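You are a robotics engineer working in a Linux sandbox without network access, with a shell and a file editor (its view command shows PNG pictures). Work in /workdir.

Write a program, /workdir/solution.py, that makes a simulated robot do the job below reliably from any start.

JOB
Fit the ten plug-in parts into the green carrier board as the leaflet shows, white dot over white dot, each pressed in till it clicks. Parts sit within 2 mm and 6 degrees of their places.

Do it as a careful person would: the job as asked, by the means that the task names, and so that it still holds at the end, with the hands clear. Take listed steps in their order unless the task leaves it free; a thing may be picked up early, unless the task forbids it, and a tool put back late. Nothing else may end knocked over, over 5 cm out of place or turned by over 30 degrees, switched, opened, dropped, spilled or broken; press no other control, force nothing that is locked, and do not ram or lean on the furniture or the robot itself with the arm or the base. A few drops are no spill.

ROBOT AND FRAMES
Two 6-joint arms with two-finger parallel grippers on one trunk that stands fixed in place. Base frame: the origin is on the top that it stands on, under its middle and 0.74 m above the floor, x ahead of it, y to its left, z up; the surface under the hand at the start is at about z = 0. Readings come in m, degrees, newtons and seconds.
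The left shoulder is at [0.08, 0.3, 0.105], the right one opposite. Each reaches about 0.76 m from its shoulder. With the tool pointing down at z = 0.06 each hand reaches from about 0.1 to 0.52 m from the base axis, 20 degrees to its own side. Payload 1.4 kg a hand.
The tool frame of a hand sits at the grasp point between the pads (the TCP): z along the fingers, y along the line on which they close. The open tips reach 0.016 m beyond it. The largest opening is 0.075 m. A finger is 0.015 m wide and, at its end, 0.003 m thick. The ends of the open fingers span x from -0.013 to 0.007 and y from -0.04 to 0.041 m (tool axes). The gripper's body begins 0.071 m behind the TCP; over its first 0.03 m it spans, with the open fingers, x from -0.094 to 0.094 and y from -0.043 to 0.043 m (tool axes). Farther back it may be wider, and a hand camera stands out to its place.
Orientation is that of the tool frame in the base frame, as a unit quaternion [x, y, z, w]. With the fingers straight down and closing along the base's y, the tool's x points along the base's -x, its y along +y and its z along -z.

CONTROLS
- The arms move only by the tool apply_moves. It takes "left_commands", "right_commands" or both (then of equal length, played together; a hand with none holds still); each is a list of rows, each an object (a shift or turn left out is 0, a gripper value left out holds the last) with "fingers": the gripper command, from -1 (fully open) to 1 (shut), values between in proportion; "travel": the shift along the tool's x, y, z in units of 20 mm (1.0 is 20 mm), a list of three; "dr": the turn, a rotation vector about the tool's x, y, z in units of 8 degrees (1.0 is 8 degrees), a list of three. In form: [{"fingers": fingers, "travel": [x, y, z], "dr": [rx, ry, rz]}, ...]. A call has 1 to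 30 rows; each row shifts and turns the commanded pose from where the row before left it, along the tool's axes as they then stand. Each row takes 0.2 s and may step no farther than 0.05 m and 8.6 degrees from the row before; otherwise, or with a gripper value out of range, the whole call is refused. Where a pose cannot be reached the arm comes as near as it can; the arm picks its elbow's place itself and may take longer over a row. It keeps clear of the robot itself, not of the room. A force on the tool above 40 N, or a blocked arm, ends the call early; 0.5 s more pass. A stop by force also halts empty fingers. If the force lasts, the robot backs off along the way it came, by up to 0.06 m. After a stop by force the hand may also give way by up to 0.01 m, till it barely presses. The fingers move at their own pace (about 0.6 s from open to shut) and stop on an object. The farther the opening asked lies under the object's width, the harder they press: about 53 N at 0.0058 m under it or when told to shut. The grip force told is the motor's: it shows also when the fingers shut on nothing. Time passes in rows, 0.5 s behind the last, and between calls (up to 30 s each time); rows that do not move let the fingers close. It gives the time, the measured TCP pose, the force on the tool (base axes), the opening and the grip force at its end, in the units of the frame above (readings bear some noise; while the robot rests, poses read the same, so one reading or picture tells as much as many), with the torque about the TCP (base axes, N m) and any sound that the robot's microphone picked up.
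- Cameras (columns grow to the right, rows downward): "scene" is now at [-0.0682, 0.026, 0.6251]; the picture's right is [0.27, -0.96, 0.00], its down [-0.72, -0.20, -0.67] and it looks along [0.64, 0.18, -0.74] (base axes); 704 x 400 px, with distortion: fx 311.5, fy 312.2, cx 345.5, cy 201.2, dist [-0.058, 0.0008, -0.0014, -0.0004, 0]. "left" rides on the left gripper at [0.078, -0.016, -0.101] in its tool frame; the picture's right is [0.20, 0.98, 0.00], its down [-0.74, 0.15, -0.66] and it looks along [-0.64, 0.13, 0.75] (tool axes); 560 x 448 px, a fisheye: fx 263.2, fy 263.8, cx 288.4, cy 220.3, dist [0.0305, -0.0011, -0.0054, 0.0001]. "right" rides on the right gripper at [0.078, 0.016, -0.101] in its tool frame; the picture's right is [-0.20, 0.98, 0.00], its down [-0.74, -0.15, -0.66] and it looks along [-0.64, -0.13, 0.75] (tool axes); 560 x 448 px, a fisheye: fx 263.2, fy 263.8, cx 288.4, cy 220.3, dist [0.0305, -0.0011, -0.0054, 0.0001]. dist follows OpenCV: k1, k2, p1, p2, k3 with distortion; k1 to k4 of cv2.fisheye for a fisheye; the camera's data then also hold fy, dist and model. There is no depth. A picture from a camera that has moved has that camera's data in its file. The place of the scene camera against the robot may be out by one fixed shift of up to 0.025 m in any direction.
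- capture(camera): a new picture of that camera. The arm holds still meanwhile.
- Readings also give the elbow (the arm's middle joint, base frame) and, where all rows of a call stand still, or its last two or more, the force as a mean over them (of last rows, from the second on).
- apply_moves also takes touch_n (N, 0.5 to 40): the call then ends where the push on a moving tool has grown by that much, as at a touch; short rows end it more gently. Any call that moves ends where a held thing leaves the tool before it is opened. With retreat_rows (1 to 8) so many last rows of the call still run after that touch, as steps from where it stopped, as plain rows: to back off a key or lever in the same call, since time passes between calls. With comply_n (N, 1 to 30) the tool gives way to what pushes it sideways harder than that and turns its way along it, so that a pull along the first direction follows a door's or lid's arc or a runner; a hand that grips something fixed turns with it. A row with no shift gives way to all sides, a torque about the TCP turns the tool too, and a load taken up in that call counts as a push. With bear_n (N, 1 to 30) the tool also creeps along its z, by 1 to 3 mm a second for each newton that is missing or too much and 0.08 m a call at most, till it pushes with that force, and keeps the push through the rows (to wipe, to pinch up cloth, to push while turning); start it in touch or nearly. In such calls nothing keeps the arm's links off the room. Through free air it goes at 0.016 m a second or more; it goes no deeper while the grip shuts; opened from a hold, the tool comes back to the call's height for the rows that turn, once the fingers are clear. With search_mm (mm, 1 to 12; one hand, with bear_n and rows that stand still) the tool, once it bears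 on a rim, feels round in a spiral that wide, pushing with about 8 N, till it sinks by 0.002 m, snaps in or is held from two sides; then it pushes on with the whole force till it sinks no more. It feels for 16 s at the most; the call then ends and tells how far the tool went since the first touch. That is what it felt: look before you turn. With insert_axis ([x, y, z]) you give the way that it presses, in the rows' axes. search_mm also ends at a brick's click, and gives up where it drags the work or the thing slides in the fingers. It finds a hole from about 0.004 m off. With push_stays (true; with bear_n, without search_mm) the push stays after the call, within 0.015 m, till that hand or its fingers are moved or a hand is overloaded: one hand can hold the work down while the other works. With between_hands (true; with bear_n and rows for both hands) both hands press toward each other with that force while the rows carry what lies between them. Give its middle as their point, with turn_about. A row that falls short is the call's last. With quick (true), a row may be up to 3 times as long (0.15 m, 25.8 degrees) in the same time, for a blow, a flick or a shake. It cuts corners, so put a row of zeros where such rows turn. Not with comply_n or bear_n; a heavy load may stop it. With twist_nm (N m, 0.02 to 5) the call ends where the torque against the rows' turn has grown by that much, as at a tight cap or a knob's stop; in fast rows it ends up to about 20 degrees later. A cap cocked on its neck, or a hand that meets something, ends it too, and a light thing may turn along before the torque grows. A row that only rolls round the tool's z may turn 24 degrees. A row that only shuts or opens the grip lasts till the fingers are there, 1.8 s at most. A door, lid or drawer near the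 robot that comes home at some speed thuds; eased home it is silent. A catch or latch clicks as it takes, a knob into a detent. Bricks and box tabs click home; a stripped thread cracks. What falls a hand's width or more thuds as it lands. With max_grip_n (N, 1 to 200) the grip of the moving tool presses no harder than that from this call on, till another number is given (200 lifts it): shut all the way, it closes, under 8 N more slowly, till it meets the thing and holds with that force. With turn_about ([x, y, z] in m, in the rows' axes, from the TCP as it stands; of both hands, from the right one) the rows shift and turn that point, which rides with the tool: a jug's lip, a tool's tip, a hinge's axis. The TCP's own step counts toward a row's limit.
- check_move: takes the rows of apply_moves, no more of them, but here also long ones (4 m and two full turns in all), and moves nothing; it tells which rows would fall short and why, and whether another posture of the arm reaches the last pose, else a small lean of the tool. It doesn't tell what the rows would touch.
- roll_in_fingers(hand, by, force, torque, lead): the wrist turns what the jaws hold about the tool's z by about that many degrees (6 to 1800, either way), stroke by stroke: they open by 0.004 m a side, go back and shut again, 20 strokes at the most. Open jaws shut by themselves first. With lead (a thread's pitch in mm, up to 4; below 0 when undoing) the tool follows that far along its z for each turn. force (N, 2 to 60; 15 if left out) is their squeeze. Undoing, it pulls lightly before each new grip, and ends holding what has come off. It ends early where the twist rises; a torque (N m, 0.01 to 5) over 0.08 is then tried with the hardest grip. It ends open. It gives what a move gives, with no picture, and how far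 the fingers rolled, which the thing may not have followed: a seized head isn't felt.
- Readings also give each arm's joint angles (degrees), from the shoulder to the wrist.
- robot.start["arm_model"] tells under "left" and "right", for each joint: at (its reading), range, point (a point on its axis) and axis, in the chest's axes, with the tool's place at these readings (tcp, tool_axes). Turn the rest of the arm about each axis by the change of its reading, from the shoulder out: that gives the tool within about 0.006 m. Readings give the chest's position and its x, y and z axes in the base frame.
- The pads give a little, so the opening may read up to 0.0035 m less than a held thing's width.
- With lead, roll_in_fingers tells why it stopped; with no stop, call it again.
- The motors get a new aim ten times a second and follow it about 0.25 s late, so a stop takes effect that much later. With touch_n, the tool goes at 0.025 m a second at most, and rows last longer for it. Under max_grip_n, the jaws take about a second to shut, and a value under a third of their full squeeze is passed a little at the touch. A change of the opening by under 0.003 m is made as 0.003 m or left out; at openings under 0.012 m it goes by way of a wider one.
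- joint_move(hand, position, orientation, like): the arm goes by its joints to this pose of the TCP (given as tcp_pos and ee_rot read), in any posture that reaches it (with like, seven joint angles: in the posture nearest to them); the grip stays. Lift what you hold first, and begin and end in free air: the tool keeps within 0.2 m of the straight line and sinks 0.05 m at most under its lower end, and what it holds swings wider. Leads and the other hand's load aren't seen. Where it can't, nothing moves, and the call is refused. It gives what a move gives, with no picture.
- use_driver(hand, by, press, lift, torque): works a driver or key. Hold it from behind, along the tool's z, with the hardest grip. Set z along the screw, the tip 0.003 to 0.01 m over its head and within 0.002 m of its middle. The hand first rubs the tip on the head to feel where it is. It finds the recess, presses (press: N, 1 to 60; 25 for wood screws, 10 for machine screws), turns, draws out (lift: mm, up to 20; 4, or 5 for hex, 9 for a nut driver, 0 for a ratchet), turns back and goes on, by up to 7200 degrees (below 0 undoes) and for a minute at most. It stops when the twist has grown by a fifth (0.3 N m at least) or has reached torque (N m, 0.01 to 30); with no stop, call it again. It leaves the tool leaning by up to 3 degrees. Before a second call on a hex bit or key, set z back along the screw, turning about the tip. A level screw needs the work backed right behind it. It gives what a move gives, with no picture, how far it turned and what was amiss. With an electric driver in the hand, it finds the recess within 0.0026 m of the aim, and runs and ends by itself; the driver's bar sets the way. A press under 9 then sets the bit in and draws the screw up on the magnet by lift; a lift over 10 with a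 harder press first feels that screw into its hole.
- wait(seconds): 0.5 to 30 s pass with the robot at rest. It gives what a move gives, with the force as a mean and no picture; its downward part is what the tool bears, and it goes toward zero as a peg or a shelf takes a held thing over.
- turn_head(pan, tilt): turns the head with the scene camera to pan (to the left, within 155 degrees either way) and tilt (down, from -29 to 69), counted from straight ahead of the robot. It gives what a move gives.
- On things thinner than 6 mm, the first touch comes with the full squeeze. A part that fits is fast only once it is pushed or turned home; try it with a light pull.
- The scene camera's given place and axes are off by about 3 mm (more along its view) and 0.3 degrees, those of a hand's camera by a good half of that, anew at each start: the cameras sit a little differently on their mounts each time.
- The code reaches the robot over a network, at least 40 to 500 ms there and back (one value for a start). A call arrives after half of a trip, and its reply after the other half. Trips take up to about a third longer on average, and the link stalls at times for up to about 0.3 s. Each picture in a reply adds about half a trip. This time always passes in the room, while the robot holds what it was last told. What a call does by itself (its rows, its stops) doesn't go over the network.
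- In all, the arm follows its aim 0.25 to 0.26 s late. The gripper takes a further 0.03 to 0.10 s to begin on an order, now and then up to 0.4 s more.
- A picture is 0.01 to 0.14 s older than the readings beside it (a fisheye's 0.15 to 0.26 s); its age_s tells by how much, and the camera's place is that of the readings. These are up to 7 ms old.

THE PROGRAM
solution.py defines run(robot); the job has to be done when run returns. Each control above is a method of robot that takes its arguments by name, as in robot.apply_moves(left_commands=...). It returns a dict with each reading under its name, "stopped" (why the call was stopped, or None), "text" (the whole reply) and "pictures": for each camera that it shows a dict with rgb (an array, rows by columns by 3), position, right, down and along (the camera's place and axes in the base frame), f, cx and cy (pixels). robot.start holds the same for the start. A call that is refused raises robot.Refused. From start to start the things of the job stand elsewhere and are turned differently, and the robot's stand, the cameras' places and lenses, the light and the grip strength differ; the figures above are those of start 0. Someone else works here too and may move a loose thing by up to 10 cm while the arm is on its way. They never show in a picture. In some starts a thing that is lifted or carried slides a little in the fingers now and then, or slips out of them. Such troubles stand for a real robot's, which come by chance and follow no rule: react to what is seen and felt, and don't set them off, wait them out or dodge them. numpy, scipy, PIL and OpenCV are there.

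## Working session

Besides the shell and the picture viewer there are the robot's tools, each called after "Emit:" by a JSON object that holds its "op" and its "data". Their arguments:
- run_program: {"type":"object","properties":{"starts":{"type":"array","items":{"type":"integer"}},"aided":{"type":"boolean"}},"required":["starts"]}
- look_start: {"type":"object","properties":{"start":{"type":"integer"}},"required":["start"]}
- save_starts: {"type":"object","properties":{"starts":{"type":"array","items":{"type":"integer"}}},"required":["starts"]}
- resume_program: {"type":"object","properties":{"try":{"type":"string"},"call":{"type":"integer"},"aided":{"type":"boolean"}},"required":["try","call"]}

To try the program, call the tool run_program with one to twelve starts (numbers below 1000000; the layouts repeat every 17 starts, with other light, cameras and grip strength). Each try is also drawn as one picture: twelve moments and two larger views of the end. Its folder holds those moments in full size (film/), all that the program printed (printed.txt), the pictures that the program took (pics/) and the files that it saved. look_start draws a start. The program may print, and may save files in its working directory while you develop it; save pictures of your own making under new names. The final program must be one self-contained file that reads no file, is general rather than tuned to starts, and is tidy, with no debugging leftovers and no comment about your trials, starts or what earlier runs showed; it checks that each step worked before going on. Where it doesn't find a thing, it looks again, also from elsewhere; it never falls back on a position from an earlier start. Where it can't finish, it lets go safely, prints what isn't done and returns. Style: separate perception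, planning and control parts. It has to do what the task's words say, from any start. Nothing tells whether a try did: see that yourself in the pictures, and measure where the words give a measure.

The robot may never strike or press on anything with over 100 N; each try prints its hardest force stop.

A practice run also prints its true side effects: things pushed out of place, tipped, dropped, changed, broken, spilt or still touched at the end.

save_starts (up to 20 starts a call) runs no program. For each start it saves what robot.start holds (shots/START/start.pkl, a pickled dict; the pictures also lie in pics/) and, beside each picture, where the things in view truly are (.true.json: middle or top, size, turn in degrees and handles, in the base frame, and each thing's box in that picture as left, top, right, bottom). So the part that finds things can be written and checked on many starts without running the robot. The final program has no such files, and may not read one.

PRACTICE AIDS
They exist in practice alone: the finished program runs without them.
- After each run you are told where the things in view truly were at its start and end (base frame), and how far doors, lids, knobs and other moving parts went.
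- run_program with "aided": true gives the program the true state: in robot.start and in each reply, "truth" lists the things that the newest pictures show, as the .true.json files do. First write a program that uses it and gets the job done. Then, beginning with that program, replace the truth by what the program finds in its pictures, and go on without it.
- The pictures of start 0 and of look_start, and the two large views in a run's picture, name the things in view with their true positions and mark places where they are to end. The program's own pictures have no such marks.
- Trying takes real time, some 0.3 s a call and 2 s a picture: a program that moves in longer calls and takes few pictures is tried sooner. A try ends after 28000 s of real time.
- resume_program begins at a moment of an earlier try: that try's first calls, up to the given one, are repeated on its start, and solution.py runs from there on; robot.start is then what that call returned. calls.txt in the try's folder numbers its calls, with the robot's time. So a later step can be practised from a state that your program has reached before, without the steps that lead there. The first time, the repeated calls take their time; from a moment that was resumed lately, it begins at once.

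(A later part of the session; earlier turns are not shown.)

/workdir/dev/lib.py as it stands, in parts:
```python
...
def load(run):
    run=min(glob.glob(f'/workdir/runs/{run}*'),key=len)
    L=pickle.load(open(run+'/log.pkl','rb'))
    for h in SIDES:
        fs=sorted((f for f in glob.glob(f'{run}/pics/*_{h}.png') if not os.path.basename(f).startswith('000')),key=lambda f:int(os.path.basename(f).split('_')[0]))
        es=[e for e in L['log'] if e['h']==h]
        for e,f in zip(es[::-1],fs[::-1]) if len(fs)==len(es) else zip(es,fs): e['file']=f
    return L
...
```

```bash
cd /workdir; cat src/g_job.py
```

```text
# =============================================================================
# CONTROL: looking round
# =============================================================================

PARK = rad(-80), 0.22, 0.15       # swing, reach and height of an idle hand
HEAD_TILT = 56
BENCH_HALF_WIDTH = 0.53           # parts are sought this far to either side of the board
CLOSE_LOOK = 0.9 * MM             # the size of a pixel from which a part can be placed exactly


class Workplace:
    """Keeps the world's model up with what the cameras show, and takes the hands through that world."""

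    def __init__(self, robot):
        self.robot, self.hands = robot, {name: Hand(robot, name) for name in SIDES}
        self.scene_shift, self.world, self.calibration, self.sought = np.zeros(3), None, None, None
        # Besides plain setbacks, an odd picture may defeat the reckoning. The job goes on after either.
        self.mishaps = Setback, robot.Refused, ValueError, LookupError, ArithmeticError, cv2.error

    # ---- moving about

    def other(self, hand):
        return next(other for other in self.hands.values() if other is not hand)

    def room(self, hand, but=None, free_place=None):
        """What a hand must keep clear of while the other one is parked."""
        other = self.other(hand).arm
        return Room(hand.arm, self.world.blocks(but, free_place), arm_rods(other, other.posture(*PARK)))

    def way(self, hand, joints, opening=None, grip=None):
        """A clear path to some joint angles."""
        if not hand.aim_known:
            hand.sync()
        load = carry(grip.held, grip.part.model.outline) if grip else np.zeros((0, 3))
        path = route(self.room(hand, grip and grip.part), hand.joints, joints, max(hand.opening, opening or 0), load)
        if path is None:
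            raise Setback("there is no clear way")
        return path

    def travel(self, hand, joints, opening=None):
        hand.follow(self.way(hand, joints, opening), opening)

    def park(self, hand):
        if not hand.parked:
            self.travel(hand, hand.arm.posture(*PARK))
            hand.parked = True

    def use(self, name):
        """A hand that is ready to work, with the other one out of its way."""
        hand = self.hands[name]
        self.park(self.other(hand))
        if not hand.calibrated:
            self.calibrate(hand)
        return hand

    def use_nearest(self, point):
        return self.use(min(self.hands.values(), key=lambda hand: (hand.blind, norm(hand.arm.foot - point))).name)

    # ---- getting to know the place

    def scene_view(self, data, joints):
        picture = Picture(data)
        view = View(picture, shift(*self.scene_shift) @ picture.given, picture.valid)
        arms = [rod for hand, q in zip(self.hands.values(), joints) for rod in arm_rods(hand.arm, q)]
        return View(picture, view.camera, ~outline_mask(view, rods=arms))

    def hand_view(self, hand):
        view = hand.view()
        rods = arm_rods(hand.arm, hand.joints)[:1] + arm_rods(self.other(hand).arm, self.other(hand).joints)
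        return View(view.picture, view.camera, view.usable & ~outline_mask(view, rods=rods), view.props)

    def scene_shot(self, pan):
        self.robot.turn_head(pan=pan, tilt=HEAD_TILT)
        return self.robot.capture(camera="scene")["pictures"]["scene"], [hand.joints for hand in self.hands.values()]

    def set_up(self):
        """Draws the hands back, finds the board and the leaflet, calibrates an arm and looks for the parts."""
        shots = [(self.robot.start["pictures"]["scene"], [hand.joints for hand in self.hands.values()])]
        for hand in self.hands.values():
            hand.sync()
            back = hand.arm.posture(hand.joints[0], *PARK[1:], hand.joints[5])
            hand.follow([*span(hand.joints, back, rad(5))[1:], *span(back, hand.arm.posture(*PARK), rad(6))[1:]])
            hand.parked = True
        board, leaflet = NO_FIT, None
        for pan in (0, 35, -35):
            shots.insert(0, self.scene_shot(pan))
            views = [self.scene_view(*shot) for shot in shots]
            board, leaflet = max(board, find_board(views[0]), key=agreement_of), find_leaflet(views)
            if board.pose is not None and leaflet is not None:
                break
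        else:
            raise Setback("the board or the leaflet isn't to be seen")
        seen_at = place_of(board.pose)
        self.world = World(spin(Z, heading(board.pose), (*seen_at[:2], BOARD_HEIGHT)), leaflet)
        self.calibration = Calibration(dict(zip((hand.arm for hand in self.hands.values()), shots[-1][1])), self.world.board)
        self.use_nearest(seen_at)
        self.scene_shift = place_of(self.world.board) - seen_at
        views = [self.scene_view(*shot) for shot in shots]
        corrected = find_leaflet(views)
        self.world.leaflet = leaflet if corrected is None else corrected
        note("set up", self.world.board, self.scene_shift, self.world.leaflet)  # DEBUG
        for view in reversed(views):
            self.observe(view)

    def views_round(self, hand, point, distance, count):
        """A hand's views of a point from several sides."""
        joints, costs = viewpoints(self.room(hand), point, distance, 0.04)
        joints = joints[costs < costs.min(initial=np.inf) + 0.7]
        chosen = list(joints[spread_out(joints * (2, 2, 2, 1.5, 1.5, 1), count)])
        while chosen:
            with suppress(Setback):
                self.travel(hand, chosen.pop(int(norm(chosen - hand.joints, axis=1).argmin())), 0.05)
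                yield hand.view()

    def calibrate(self, hand):
        """Looks at the board from several sides, to learn the arm's errors and the camera's place on the hand."""
        arm, mounts = hand.arm, []
        for view in self.views_round(hand, place_of(self.world.board), 0.21, 6):
            doubt = 0.045 if len(self.calibration.sightings[arm]) < 2 else 0.015
            board = fit_board(view, self.world.board, doubt, riders=self.world.riders())
            if board.pose is not None:
                note("calibrate", board.agreement, twist_between(self.world.board, board.pose))  # DEBUG
                self.calibration.add(arm, hand.joints, inv(view.camera) @ board.pose)
                self.world.board = self.calibration.board
                mounts.append(fit_fingers(view, [(board_model(), board.pose)]))
                note("   mount", mounts[-1].agreement, place_of(mounts[-1].pose))  # DEBUG
        if len(mounts) < 2:
            hand.blind = self.other(hand).calibrated
            raise Setback(f"the {hand.name} hand's camera doesn't see the board")
        mounts = [place_of(mount.pose) for mount in mounts if mount.agreement > 0.75]
        if mounts:
            arm.mount = frame(arm.mount[:3, :3], np.median(mounts, 0))
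        self.calibration.solve()
        self.world.board, hand.calibrated = self.calibration.board, True
        note("calibrated", hand.name, deg(arm.joint_errors), place_of(arm.mount))  # DEBUG

    # ---- keeping track of the loose parts

    def observe(self, view, focus=None):
        """Brings the list of loose parts up to date with a view. The part in focus is placed exactly, or struck off."""
        world = self.world
        hidden, seen = grow(outline_mask(view, world.fixed_blocks() + ROBOT_BLOCKS, ROBOT_RODS) | view.covered(), 2), []
        for blob in find_blobs(view, hidden):
            near = [part for part in world.loose + world.lost if part not in seen and norm((part.middle - blob.middle)[:2]) < 0.025]
            part = min(near, key=lambda part: (part in world.lost, norm(part.middle - blob.middle)), default=Part())
            refuted = part in world.lost and part.certainty == GLIMPSED and not blob.whole
            if refuted or abs(blob.middle[Y] - world.board[Y, 3]) > BENCH_HALF_WIDTH:
                continue
            sharper = blob.whole and (part.certainty < SEEN or (focus is None and blob.pixel_size < 0.5 * part.pixel_size))
            if part is focus or part not in world.loose:
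                if not self.identify(blob, part, part is focus):
                    continue
            elif sharper:
                self.identify(blob, part, False)
            seen.append(part)
        if focus is not None and focus not in seen:
            world.lose(focus)
        world.lost = [part for part in world.lost if part not in seen]
        world.loose = seen + [part for part in world.loose if part not in seen and not view.shows_bare(part.middle, hidden)]
        listed(self, view)  # DEBUG

    def identify(self, blob, part, exactly):
        """Tells whether a patch is one of the parts that are still wanted, and if so notes it."""
        best = self.pinpoint(blob, part) if exactly else blob.recognise(set(self.world.wanted_kinds()))[0]
        identified(self, blob, best, exactly)  # DEBUG
        clear = best.score > (0.48 if blob.view.picture.fisheye else 0.25)
        certainty = CERTAIN if exactly else GLIMPSED if not blob.whole else SEEN if clear else UNCLEAR
        enough = best.score > (0.1 if blob.whole and not exactly and part.certainty < SEEN else 0.5)
        if enough:
            part.see(best.kind, best.pose, blob.pixel_size, certainty)
        return enough

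    def pinpoint(self, blob, part):
        """The exact pose of what a patch shows: the part that is expected, another one, or one that has tumbled."""
        fixtures, good = self.world.fixtures(), 0.75
        best = blob.pinpoint([blob.recall(part.kind, part.pose), *distinct(blob.recognise([part.kind]), 5, 0.2)], fixtures)
        if best.score < good:
            best = max(best, blob.pinpoint(distinct(blob.recognise(set(self.world.wanted_kinds())), 5, 0.2), fixtures), key=score_of)
        if best.score < good and blob.pixel_size < CLOSE_LOOK:
            best = max(best, blob.pinpoint(distinct(blob.recognise_fallen(self.sought), 10, 0.2), fixtures, True), key=score_of)
        if best.kind in PLUGS and abs(best.pose[Z, Z]) > 0.97 and (best.kind == "fuse" or best.kind in self.world.fallen_kinds):
            both_ways_up = [blob.recall(best.kind, best.pose @ turn) for turn in spin(X, rad([0, 180]))]    # they look much alike
            best = blob.pinpoint(both_ways_up, fixtures)
        return best

    def inspect(self, point, distance, focus=None):
        """Looks at a point with whichever hand sees it best."""
        options = [(cost + norm(hand.arm.foot - point), name, joints) for name, hand in self.hands.items() if not hand.blind
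                   for joints, cost in zip(*(best[:3] for best in viewpoints(self.room(hand), point, distance, 0.012)))]
        for _, name, joints in sorted(options, key=lambda option: option[0]):
            with suppress(Setback):
                self.travel(self.use(name), joints, FULL_OPENING)
                return self.observe(self.hand_view(self.hands[name]), focus)
        if focus is not None:
            self.world.lose(focus)

    def survey(self, pan):
        for hand in self.hands.values():
            self.park(hand)
        self.observe(self.scene_view(*self.scene_shot(pan)))

    def search_board(self, kind, near):
        """Looks from several sides for a part that has fallen onto the board, and again round the spot that it seems to be at."""
        world = self.world
        point = carry(world.board, np.clip(carry(inv(world.board), near), (-0.1, -0.07, 0), (0.1, 0.07, 0)))
        for _ in range(3):
            views = [placed_by_board(view, world) for view in self.views_round(self.use_nearest(point), point, 0.16, 4)]
            pose = StraySearch([view for view in views if view], world, kind).best()
            strayed(self, [view for view in views if view], kind, pose)  # DEBUG
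            if pose is None:
                return
            aimed_at, point = point, carry(pose, part_model(kind).middle)
            if norm((point - aimed_at)[:2]) < 0.035:
                return world.add_stray(kind, pose)

    def searches(self, kind, near):
        """Ever wider looks for a part, one after another."""
        def closer_looks(kinds, certainty):
            for part in sorted(self.world.loose, key=lambda part: (part.kind != kind, part.certainty, norm(part.middle - near))):
                if part in self.world.loose and part.kind in kinds and part.certainty <= certainty:
                    yield partial(self.inspect, part.middle, 0.17, part)

        if kind in self.world.fallen_kinds:
            yield partial(self.inspect, near, 0.2)
            yield from closer_looks(SYMMETRY, UNCLEAR)
            yield partial(self.search_board, kind, near)
        yield from closer_looks([kind], UNCLEAR)
        yield partial(self.survey, 0)
        yield from closer_looks([kind], UNCLEAR)
        yield partial(self.inspect, near, 0.2)
        yield from closer_looks(SYMMETRY, SEEN)
        spots = [np.array([x, y, 0.01]) for x in (0.12, 0.28, 0.44) for y in self.world.board[Y, 3] + np.linspace(-0.4, 0.4, 5)]
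        for look in [partial(self.survey, 40), partial(self.survey, -40),
                     *(partial(self.inspect, spot, 0.24) for spot in sorted(spots, key=lambda spot: norm(spot - near)))]:
            yield look
            yield from closer_looks(SYMMETRY, SEEN)
        yield partial(self.search_board, kind, place_of(self.world.board))

    def find(self, kind, near):
        """A loose part of a kind, or None. It is sought if none is known, or if one has fallen and may be in the way."""
        def known():
            return [part for part in self.world.loose if part.kind == kind and part.certainty >= SEEN]

        self.sought = kind
        count = self.world.wanted_kinds().count(kind) if kind in self.world.fallen_kinds else 1
        for look in self.searches(kind, near):
            if len(known()) >= count or any(part.stray for part in known()):
                break
            with suppress(*self.mishaps):
                look()
        return min(known(), key=lambda part: (part.setbacks // 3, not part.stray, norm(part.middle - near)), default=None)


# =============================================================================
# CONTROL: the job
# =============================================================================

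ORDER = [0, 1, 2, 3, 4, 5, 6, 9, 7, 8]    # the leaflet leaves the order of the last three free
MOST_GRASPS = 18                          # for one place
RIM = 0.0059                              # a plug that rests on its socket stands this much too high
HOVER = 0.003                             # over the rim, while the plug is lined up
MOST_LANDINGS = 7                         # for one grasp
FEEL_N, PRESS_N = 12, (20, 30)


class Job(Workplace):
    def run(self):
        with suppress(*self.mishaps):
            self.set_up()
            for place in ORDER * 2:
                if place not in self.world.seated:
                    self.fill(place)
        for hand in self.hands.values():
            with suppress(*self.mishaps):
                self.park(hand)
        missing = [place for place in ORDER if self.world is None or place not in self.world.seated]
        print("Not fitted: " + ", ".join(PLACES[place].kind for place in missing) if missing else "All ten parts are fitted.")

    def fill(self, place):
        """Gets a part into one place of the board, by as many grasps as it takes."""
        near = place_of(self.world.seat(place))
        for _ in range(MOST_GRASPS):
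            part = self.find(PLACES[place].kind, near)
            if part is None:
                return
            note("=====", place, part.kind, part.middle)  # DEBUG
            try:
                step = self.hover_over(part, place)
                self.handle(self.hands[step.hand], part, place, step)
            except self.mishaps as setback:
                note("SETBACK", told(setback))  # DEBUG
                part.setbacks += 1
            if place in self.world.seated:
                return
            near = part.middle

    def hover_over(self, part, place):
        """Brings a hand over a part, looks at it closely and gives the step to take with it."""
        step, looks, kind = None, 0, part.kind
        while looks < 5:
            if part not in self.world.loose or part.kind != kind:
                raise Setback("the part isn't where it was seen")
            rooms = {name: self.room(hand, part, None if part.stray else place) for name, hand in self.hands.items() if not hand.blind}
            last, step = step, Journey(self.world, part, place, rooms).next_step(step)
            if looks > 1 and last and step and last[:2] != step[:2]:
                part.failed_holds[last.hand, last.number] += 1
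            planned(self, part, step)  # DEBUG
            if step is None:
                if part.stray:
                    self.world.lose(part)
                if looks or part.stray:
                    break
                self.inspect(part.middle, 0.17, part)
                looks += 1
                continue
            hand = self.use(step.hand)
            hover = lookout(hand.arm, step.grasp)
            distance, angle = gap_between(hand.pose, hand.arm.true_pose(hover))
            there = looks and distance < 0.015 and angle < rad(20)
            try:
                hand.set_opening(opening_for(rooms[step.hand], step))
                path = [] if there else self.way(hand, hover)
                if not hand.can_follow([*path, *hand.line(withdrawn(step.grasp, APPROACH * 0.7), step.grasp)]):
                    raise Setback("the arm can't get down to the part")
                if there:
                    return step
                hand.follow(path)
            except Setback as setback:
                note("   bad hold", setback)  # DEBUG
                part.bad_grasps.add((step.hand, step.number, step.variant))
                continue
            if part.stray:
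                return step
            self.observe(self.hand_view(hand), part)
            looks += 1
            if part not in self.world.loose:
                part.failed_holds[step.hand, step.number] += 1
        raise Setback("there is no way to take the part")

    def handle(self, hand, part, place, step):
        """Picks a part up and plugs it in or sets it down. Whatever happens, the hand ends empty and clear."""
        grip, hand.plugged = None, False
        try:
            grip = self.pick_up(hand, part, step)
            hand.rise(APPROACH)
            grip.check(hand.view(), self.world.fixtures())
            if step.final:
                self.plug_in(grip, step.target)
            else:
                self.set_down(grip, step.target)
        except self.mishaps as setback:
            note("   trouble:", setback)  # DEBUG
            part.failed_holds[step.hand, step.number] += 1
            if grip and grip.holds and not hand.plugged:
                self.put_back(grip, step.hold)
            raise
        finally:
            last_pose = grip.pose if grip else part.pose
            self.let_go(hand)
            if step.final and hand.plugged:
                self.world.loose.remove(part)
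                self.world.seated.add(place)
            elif part.stray or (grip and not grip.set_down):
                note("   FELL", last_pose)  # DEBUG
                self.world.drop(part, last_pose)

    def let_go(self, hand):
        """Opens the fingers and draws them up; a second try follows a stop."""
        opening = hand.opening + FINGER_ROOM + 0.003
        for _ in range(2):
            with suppress(Setback):
                if not hand.aim_known:
                    hand.sync()
                hand.set_opening(opening)
                hand.rise(APPROACH + 0.008)
                hand.view()  # DEBUG
                return

    def put_back(self, grip, hold):
        """Sets a part down on the table after a setback."""
        hand, part = grip.hand, grip.part
        hand.sync()
        hand.rise(max(BOARD_HEIGHT + APPROACH - grip.pose[Z, 3], 0.005))
        self.set_down(grip, nearest_rest(self.world, self.room(hand, part), part, hold._replace(tool=inv(grip.held)), hand.pose))

    def pick_up(self, hand, part, step):
        """Closes the fingers on a part, and gives the grip."""
        hold, opening = step.hold, hand.opening
        slack = 0.002 if part.stands else 0.006
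        hand.glide(withdrawn(step.grasp, APPROACH - 0.003))
        for height in (0, 0.0025):    # fingers that are too low close on a module's wider PCB
            if hand.settle(raised(step.grasp, height), 0.0015, 3) > 0.004:
                raise Setback("the fingers don't get down to the part")
            hand.close()
            if hand.opening < hold.width + slack:
                break
            note("   wide", hand.opening * 1000)  # DEBUG
            hand.set_opening(opening)
        if not max(hold.width - slack - 0.002, 0.005) < hand.opening < hold.width + slack:
            note("   width", hand.opening * 1000)  # DEBUG
            raise Setback("the fingers haven't closed on the part as planned")
        off = twist_between(np.eye(4), inv(hand.pose) @ raised(part.pose, height) @ hold.tool)
        grasped(self, hand, part, step, off)  # DEBUG
        return Grip(hand, part, nudge(np.eye(4), off * (1, 0, 1, 0, 1, 0)) @ inv(hold.tool))

    def bring(self, grip, target):
        """Carries a part to above a pose."""
        hand = grip.hand
        joints = hand.arm.joints_for(raised(eased(grip.tool_for(target)), APPROACH))
        if limit_margin(joints) < rad(-3):
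            raise Setback("the part can't be brought there as it is held")
        hand.follow(self.way(hand, within_limits(joints, rad(0.5)), grip=grip))

    def set_down(self, grip, target):
        hand, part = grip.hand, grip.part
        self.bring(grip, target)
        with suppress(Setback):
            grip.check(hand.view(), self.world.fixtures())
        tool = eased(grip.tool_for(target))
        lowest = carry(tool @ grip.held, part.model.points)[:, Z].min()
        hand.glide(raised(tool, 0.006 - lowest))
        hand.glide(raised(tool, -0.003 - lowest))
        part.earlier_poses.append(part.pose)
        part.see(part.kind, target)
        part.bad_grasps.clear()
        grip.set_down = True

    def look_at_socket(self, grip, seat):
        """The seat as the hand's camera shows it. The held part's pose is brought up to date, too."""
        view, carried = grip.hand.view(), [(grip.part.model, grip.pose)]
        board = fit_board(view, self.world.board, 0, carried, self.world.riders())
        if board.pose is None:
            board = fit_board(view, self.world.board, 0.015, carried, self.world.riders())
        if board.pose is None:
            raise Setback("the board isn't seen")
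        correction = board.pose @ inv(self.world.board)
        grip.check(view, [(model, correction @ pose) for model, pose in self.world.fixtures()])
        at_socket(self, grip, board, correction @ seat)  # DEBUG
        return correction @ seat

    def plug_in(self, grip, seat):
        """Lowers the plug onto its socket till it sinks in, and presses it home."""
        hand, search = grip.hand, SocketSearch()
        self.bring(grip, seat)
        for _ in range(MOST_LANDINGS):
            self.land(grip, seat, search.aim)
            rim = self.look_at_socket(grip, seat) @ shift(0, 0, RIM)
            rim_in_hand, offset = inv(hand.pose) @ rim, place_of(inv(rim) @ grip.pose)
            self.press(hand, PRESS_N if offset[Z] < -0.0015 or norm(offset[:2]) < 0.0007 else [])
            if not hand.plugged and place_of(inv(rim) @ grip.pose)[Z] < -0.6 * RIM:
                if hand.pull(APPROACH) > 0.002:
                    raise Setback("the plug sinks in, but doesn't click as it is held")
                note("   FAST without a click")  # DEBUG
                self.press(hand, PRESS_N)
                hand.plugged = True    # what stays fast against that pull is home, though its click went unheard
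            if hand.plugged:
                self.look_at_socket(grip, seat)  # DEBUG
                return
            search.missed(grip.rests_on(rim_in_hand)[:2], offset[:2] - search.aim)
            note("   miss", grip.rests_on(rim_in_hand), "drift", np.r_[search.drifts[-1], 0])  # DEBUG
        raise Setback("the part doesn't go in")

    def press(self, hand, forces):
        """Presses ever harder till the plug clicks, and ends the push."""
        for force in forces:
            if not hand.plugged:
                with suppress(Setback):
                    hand.bear(force, 8)
        hand.sync()

    def land(self, grip, seat, offset):
        """Lines the plug up over a spot of its socket, and sets it down there with a light push."""
        hand = grip.hand
        hand.glide(raised(grip.tool_for(seat), RIM + 0.012))
        hand.sync()
        seen_seat = self.look_at_socket(grip, seat)
        goal, plug = grip.tool_for(seen_seat @ shift(*offset, RIM)), place_of(grip.held)
        hand.glide(raised(goal, HOVER + 0.001))
        hand.poise(goal, plug, HOVER)
        hand.lower(goal, plug, RIM + 0.004)
        landed(self, hand, seen_seat, grip.held, offset)  # DEBUG
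        hand.bear(FEEL_N, 5)


def run(robot):
    Job(robot).run()
```

```bash
cd /workdir; cat > dev/endtruth.py <<'EOF'
import pickle, sys, glob, numpy as np
for d in sorted(glob.glob(f'/workdir/runs/{sys.argv[1]}*')):
    L = pickle.load(open(d + '/log.pkl', 'rb'))['log']
    last = {}
    for e in L:
        for t in e.get('truth') or []:
            last[t['name'] + (str(round(t['centre'][1] * 40)) if 'driver' in t['name'] else '')] = t
    print(d[-12:], [(n[:12], t.get('tilt'), round(t['centre'][2] * 1000)) for n, t in last.items() if any(k in n for k in ('buzzer', 'relay', 'fuse'))])
EOF
python dev/endtruth.py 043; python dev/endtruth.py 042; cat src/f_control.py
```

```text
043_start221 [('power relay', 0, 30), ('fuse cartrid', 0, 28), ('round buzzer', 0, 26)]
043_start222 [('power relay', 0, 30), ('fuse cartrid', 0, 28), ('round buzzer', 0, 26)]
043_start224 [('power relay', 0, 30), ('fuse cartrid', 0, 28), ('round buzzer', 0, 26)]
043_start227 [('power relay', 0, 30), ('fuse cartrid', 0, 28), ('round buzzer', 0, 26)]
043_start229 [('power relay', 0, 30), ('fuse cartrid', 0, 28), ('round buzzer', 0, 26)]
043_start230 [('power relay', 0, 30), ('fuse cartrid', 0, 28), ('round buzzer', 0, 26)]
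043_start231 [('power relay', 0, 30), ('fuse cartrid', 0, 28), ('round buzzer', 0, 26)]
043_start236 [('power relay', 0, 30), ('fuse cartrid', 0, 28), ('round buzzer', 0, 26)]
042_start206 [('power relay', 0, 30), ('fuse cartrid', 0, 28), ('round buzzer', 0, 26)]
042_start209 [('power relay', 0, 30), ('fuse cartrid', 0, 28), ('round buzzer', 0, 26)]
042_start211 [('power relay', 0, 30), ('fuse cartrid', 180, 46), ('round buzzer', 0, 26)]
042_start215 [('power relay', 0, 30), ('fuse cartrid', 0, 28), ('round buzzer', 0, 26)]
042_start216 [('power relay', 0, 30), ('fuse cartrid', 0, 28), ('round buzzer', 0, 26)]
042_start217 [('power relay', 0, 30), ('fuse cartrid', 0, 28), ('round buzzer', 0, 26)]
042_start218 [('power relay', 0, 30), ('fuse cartrid', 0, 28), ('round buzzer', 0, 26)]
042_start220 [('power relay', 0, 30), ('fuse cartrid', 0, 28), ('round buzzer', 90, 27)]
# =============================================================================
# CONTROL: moving one arm
# =============================================================================

JOINT_LAG = rad([0.25, 0.7, 0.4, 0.6, 0.55, 0.45])   # how far friction keeps a moving joint behind its aim
JOINT_SAG = rad([0.03, 0, 0.2, 0, 0, 0])
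SWING, SHOULDER, ELBOW, ROLL = 0, 1, 2, 5
ROW_SHIFT, ROW_TURN = 0.02, rad(8)                   # the units of a row
LONGEST_CALL = 30
TRUSTED_ROWS = 24                                    # over more rows than this, the commanded pose strays


class Setback(Exception):
    """A step hasn't worked out. The job goes on from what is seen afterwards."""


def rows_through(poses):
    twists = twist_between(np.array(poses[:-1]), np.array(poses[1:]))
    return [{"travel": (twist[:3] / ROW_SHIFT).tolist(), "dr": (twist[3:] / ROW_TURN).tolist()} for twist in twists]


def steps_between(a, b, pace):
    distance, angle = gap_between(a, b)
    count = max(1, int(np.ceil(max(distance / pace, angle / rad(7.5)))))
    return [blend(a, b, i / count) for i in range(1, count + 1)]


class Hand:
    """Moves one arm. It keeps track of the commanded pose, since rows are steps from there."""

    def __init__(self, robot, name):
        self.robot, self.name, self.arm = robot, name, Arm(name)
        self.plugged = self.calibrated = self.blind = self.parked = False
        self.take(robot.start)
        self.aim, self.aim_known, self.rows_played = self.arm.read_pose(self.joints), False, 0

    def listen(self, reply):
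        """Notes whether a plug has clicked home or has popped out again."""
        for sound in re.findall("snap|click|pop", " ".join(re.findall("heard:.*", reply["text"]))):
            self.plugged = sound != "pop"
        return reply

    def take(self, reply):
        """Takes in a reply's readings; the TCP's place refines the rounded joint angles."""
        self.reply, self.opening = self.listen(reply), reply[f"{self.name}_width"]
        q = np.delete(rad(reply[f"{self.name}_joint angles"]), 2)
        place = place_of(self.arm.read_pose(q))
        slopes = (place_of(self.arm.read_pose(q + 1e-5 * np.eye(6))) - place).T / 1e-5
        self.joints = q + slopes.T @ np.linalg.solve(slopes @ slopes.T + 0.02 * np.eye(3), reply[f"{self.name}_tcp_pos"] - place)

    @property
    def pose(self):
        return self.arm.true_pose(self.joints)

    def view(self):
        data = self.listen(self.robot.capture(camera=self.name))["pictures"][self.name]
        view = hand_view(data, self.arm, self.joints, self.opening)
        keep(self, view)  # DEBUG
        return view

    def call(self, rows, **options):
        """Plays rows; it is a setback if they don't all run."""
        try:
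            self.take(self.robot.apply_moves(**{f"{self.name}_commands": rows}, **options))
        except self.robot.Refused as refusal:
            self.aim_known = False
            raise Setback(refusal) from None
        self.parked, self.rows_played = False, self.rows_played + len(rows)
        trouble = self.reply["stopped"] or ("out of reach" in self.reply["text"] and "a pose is out of reach")
        if trouble or "bear_n" in options:
            self.aim, self.aim_known = self.arm.read_pose(self.joints), False
        said(self, rows, options)  # DEBUG
        if trouble:
            raise Setback(trouble)

    def sync(self):
        """Sets the commanded pose to where the tool is. That ends a push, and the straying that many rows bring."""
        self.aim = self.arm.read_pose(within_limits(self.joints - JOINT_SAG, rad(0.5)))
        with suppress(self.robot.Refused):
            self.take(self.robot.joint_move(hand=self.name, position=place_of(self.aim).tolist(),
                                            orientation=Rotation.from_matrix(self.aim[:3, :3]).as_quat().tolist()))
            self.aim_known, self.rows_played = True, 0
        if not self.aim_known: note("   SYNC REFUSED")  # DEBUG
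        said(self, [], {"sync": 1} if self.reply[self.name + "_gripper_force"] > 5 else {})  # DEBUG

    def _aims(self, path):
        """Commanded poses for a path of joint angles, each joint leading by what friction will take off."""
        aims, last = [self.aim], self.joints
        for q in path:
            moving = np.abs(q - last) > rad(0.12)
            lead = np.where(moving, np.sign(q - last), 0) * JOINT_LAG
            aims += steps_between(aims[-1], self.arm.read_pose(within_limits(q + lead - JOINT_SAG, rad(0.1))), 0.035)
            last = np.where(moving, q, last)
        return aims + aims[-1:]

    def _play(self, aims, opening=None):
        for first in range(0, len(aims) - 1, LONGEST_CALL):
            rows = rows_through(aims[first:first + LONGEST_CALL + 1])
            if opening is not None:
                rows[0]["fingers"] = 1 - 2 * opening / FULL_OPENING
            self.aim = aims[first + len(rows)]
            self.call(rows)

    def follow(self, path, opening=None):
        self._play(self._aims(path), opening)
        went(self, path)  # DEBUG
        if self.rows_played > TRUSTED_ROWS and len(path) > 6:
            self.sync()

    def can_follow(self, path):
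        """Asks the robot whether it would get all the way."""
        aims = self._aims(path)
        early = np.linspace(0, max(len(aims) - LONGEST_CALL // 2, 0), LONGEST_CALL // 2).round().astype(int)
        rows = rows_through([aims[i] for i in np.union1d(early, range(early[-1], len(aims)))])
        text = self.robot.check_move(**{f"{self.name}_commands": rows})["text"]
        if "fall short" in text: note("   check:", text[:300])  # DEBUG
        return "fall short" not in text

    def line(self, start, goal):
        path = self.arm.joints_for(np.array(steps_between(start, goal, 0.012)))
        if np.isnan(path).any():
            raise Setback("a pose is out of reach")
        return path

    def glide(self, goal):
        """Takes the tool straight to a true pose."""
        self.follow(self.line(self.pose, goal))

    def settle(self, goal, tolerance, tries=4):
        """Glides to a pose, and again while friction keeps the tool off it. Tells how far off it is."""
        for _ in range(tries):
            self.glide(goal)
            distance, angle = gap_between(goal, self.pose)
            if distance < tolerance and angle < 12 * tolerance:
                break
        return distance

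    # ---- the last millimetres: each joint is moved by itself, while friction holds the others still

    def _turn_joints(self, turns):
        aim = self.arm.read_pose(self.joints - JOINT_SAG + turns)
        self._play([self.aim, *steps_between(self.aim, aim, 0.004)])

    def _turns_to(self, goal, point):
        """The joints' turns that take a point of the tool to its place at a goal, and how fast each moves it."""
        now = carry(self.pose, point)
        rates = (carry(self.arm.true_pose(self.joints + 1e-5 * np.eye(6)), [point])[:, 0] - now).T / 1e-5
        turns, roll = np.zeros(6), self.arm.side * twist_between(self.pose, goal)[5]
        turns[ROLL] = roll * (abs(roll) > rad(0.5))
        turns[:3] = np.linalg.solve(rates[:, :3], carry(goal, point) - now - rates @ turns)
        return turns, rates

    def poise(self, goal, point, height):
        """Brings a point of the tool to where the shoulder alone will lower it by some height onto its goal."""
        urge, last = np.zeros(6), np.zeros(6)
        for _ in range(8):
            turns, rates = self._turns_to(goal, point)
            turns[SHOULDER] += height / rates[Z, SHOULDER]
            sideways = norm(rates - np.outer(rates[:, SHOULDER] / rates[Z, SHOULDER], rates[Z]), axis=0)
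            wrong = np.abs(turns) * sideways > 0.0004
            wrong[SHOULDER], wrong[ROLL] = abs(turns[SHOULDER] * rates[Z, SHOULDER]) > 0.6 * height, turns[ROLL] != 0
            poised(self, turns * sideways, turns[SHOULDER] * rates[Z, SHOULDER], wrong)  # DEBUG
            if not wrong.any():
                return
            way = np.sign(turns) * wrong
            urge, last = np.where(way == last, urge + 0.25, 0.55), way
            self._turn_joints(wrong * turns + way * urge * JOINT_LAG)

    def lower(self, goal, point, beyond):
        """Turns the shoulder alone, as if to take a point of the tool some way beyond its goal."""
        turns, rates = self._turns_to(goal, point)
        self._turn_joints(np.eye(6)[SHOULDER] * (turns - beyond / rates[Z, SHOULDER] + JOINT_LAG))

    # ---- simple acts

    def rise(self, height):
        """Takes the tool up, leaning it outward if need be."""
        top = self.pose[Z, 3]
        self.follow([lifted(self.arm, self.joints, z) for z in span(top, top + height, 0.012)[1:]])

    def pull(self, height):
        """Tries to take the tool up by a height, and tells how far it has come."""
        before = self.pose[Z, 3]
        self.rise(height)
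        self.sync()
        return self.pose[Z, 3] - before

    def set_opening(self, opening):
        self.call([{"fingers": 1 - 2 * min(opening / FULL_OPENING, 1)}])

    def close(self):
        """Shuts the fingers, and gives them more time if they don't press yet."""
        for _ in range(2):
            self.set_opening(0)
            if self.reply[f"{self.name}_gripper_force"] > 15:
                break

    def bear(self, force, rows):
        """Pushes straight down with a force."""
        self.call([{}] * rows, bear_n=force, insert_axis=(-self.pose[Z, :3]).tolist())


class Grip:
    """A part in a hand, with its pose in the tool's frame."""

    def __init__(self, hand, part, held):
        self.hand, self.part, self.held, self.width = hand, part, held, hand.opening
        self.imprint, self.set_down = None, False

    @property
    def pose(self):
        return self.hand.pose @ self.held

    @property
    def holds(self):
        return self.hand.opening > self.width - 0.005

    def tool_for(self, pose):
        return pose @ inv(self.held)

    def _slide(self, plane):
        """Moves the part along the camera's line of sight, till it meets a plane that is given in the tool's frame."""
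        self.held = along_sight(self.held, place_of(self.hand.arm.mount), plane)

    def check(self, view, others):
        """Makes sure that the part is between the fingers, and finds it anew unless it plainly hasn't moved."""
        if self.holds and self.imprint and self.imprint.matches(view):
            in_hand(self, None)  # DEBUG
            return
        fit = fit_held(view, self.part.model, self.hand.pose, self.held, others) if self.holds else NO_FIT
        in_hand(self, fit)  # DEBUG
        if fit.pose is None:
            raise Setback("the part isn't seen between the fingers")
        before, self.held = place_of(self.held), fit.pose
        if self.imprint:   # what slides does so along the fingers
            self._slide(spin(Y, np.pi / 2, before))
        self.imprint = Imprint(view, self.part.model, self.pose)

    def rests_on(self, plane):
        """Corrects the part's distance from the camera, as it stands on a plane that is given in the tool's frame."""
        self._slide(plane)
        return place_of(inv(plane) @ self.held)
```

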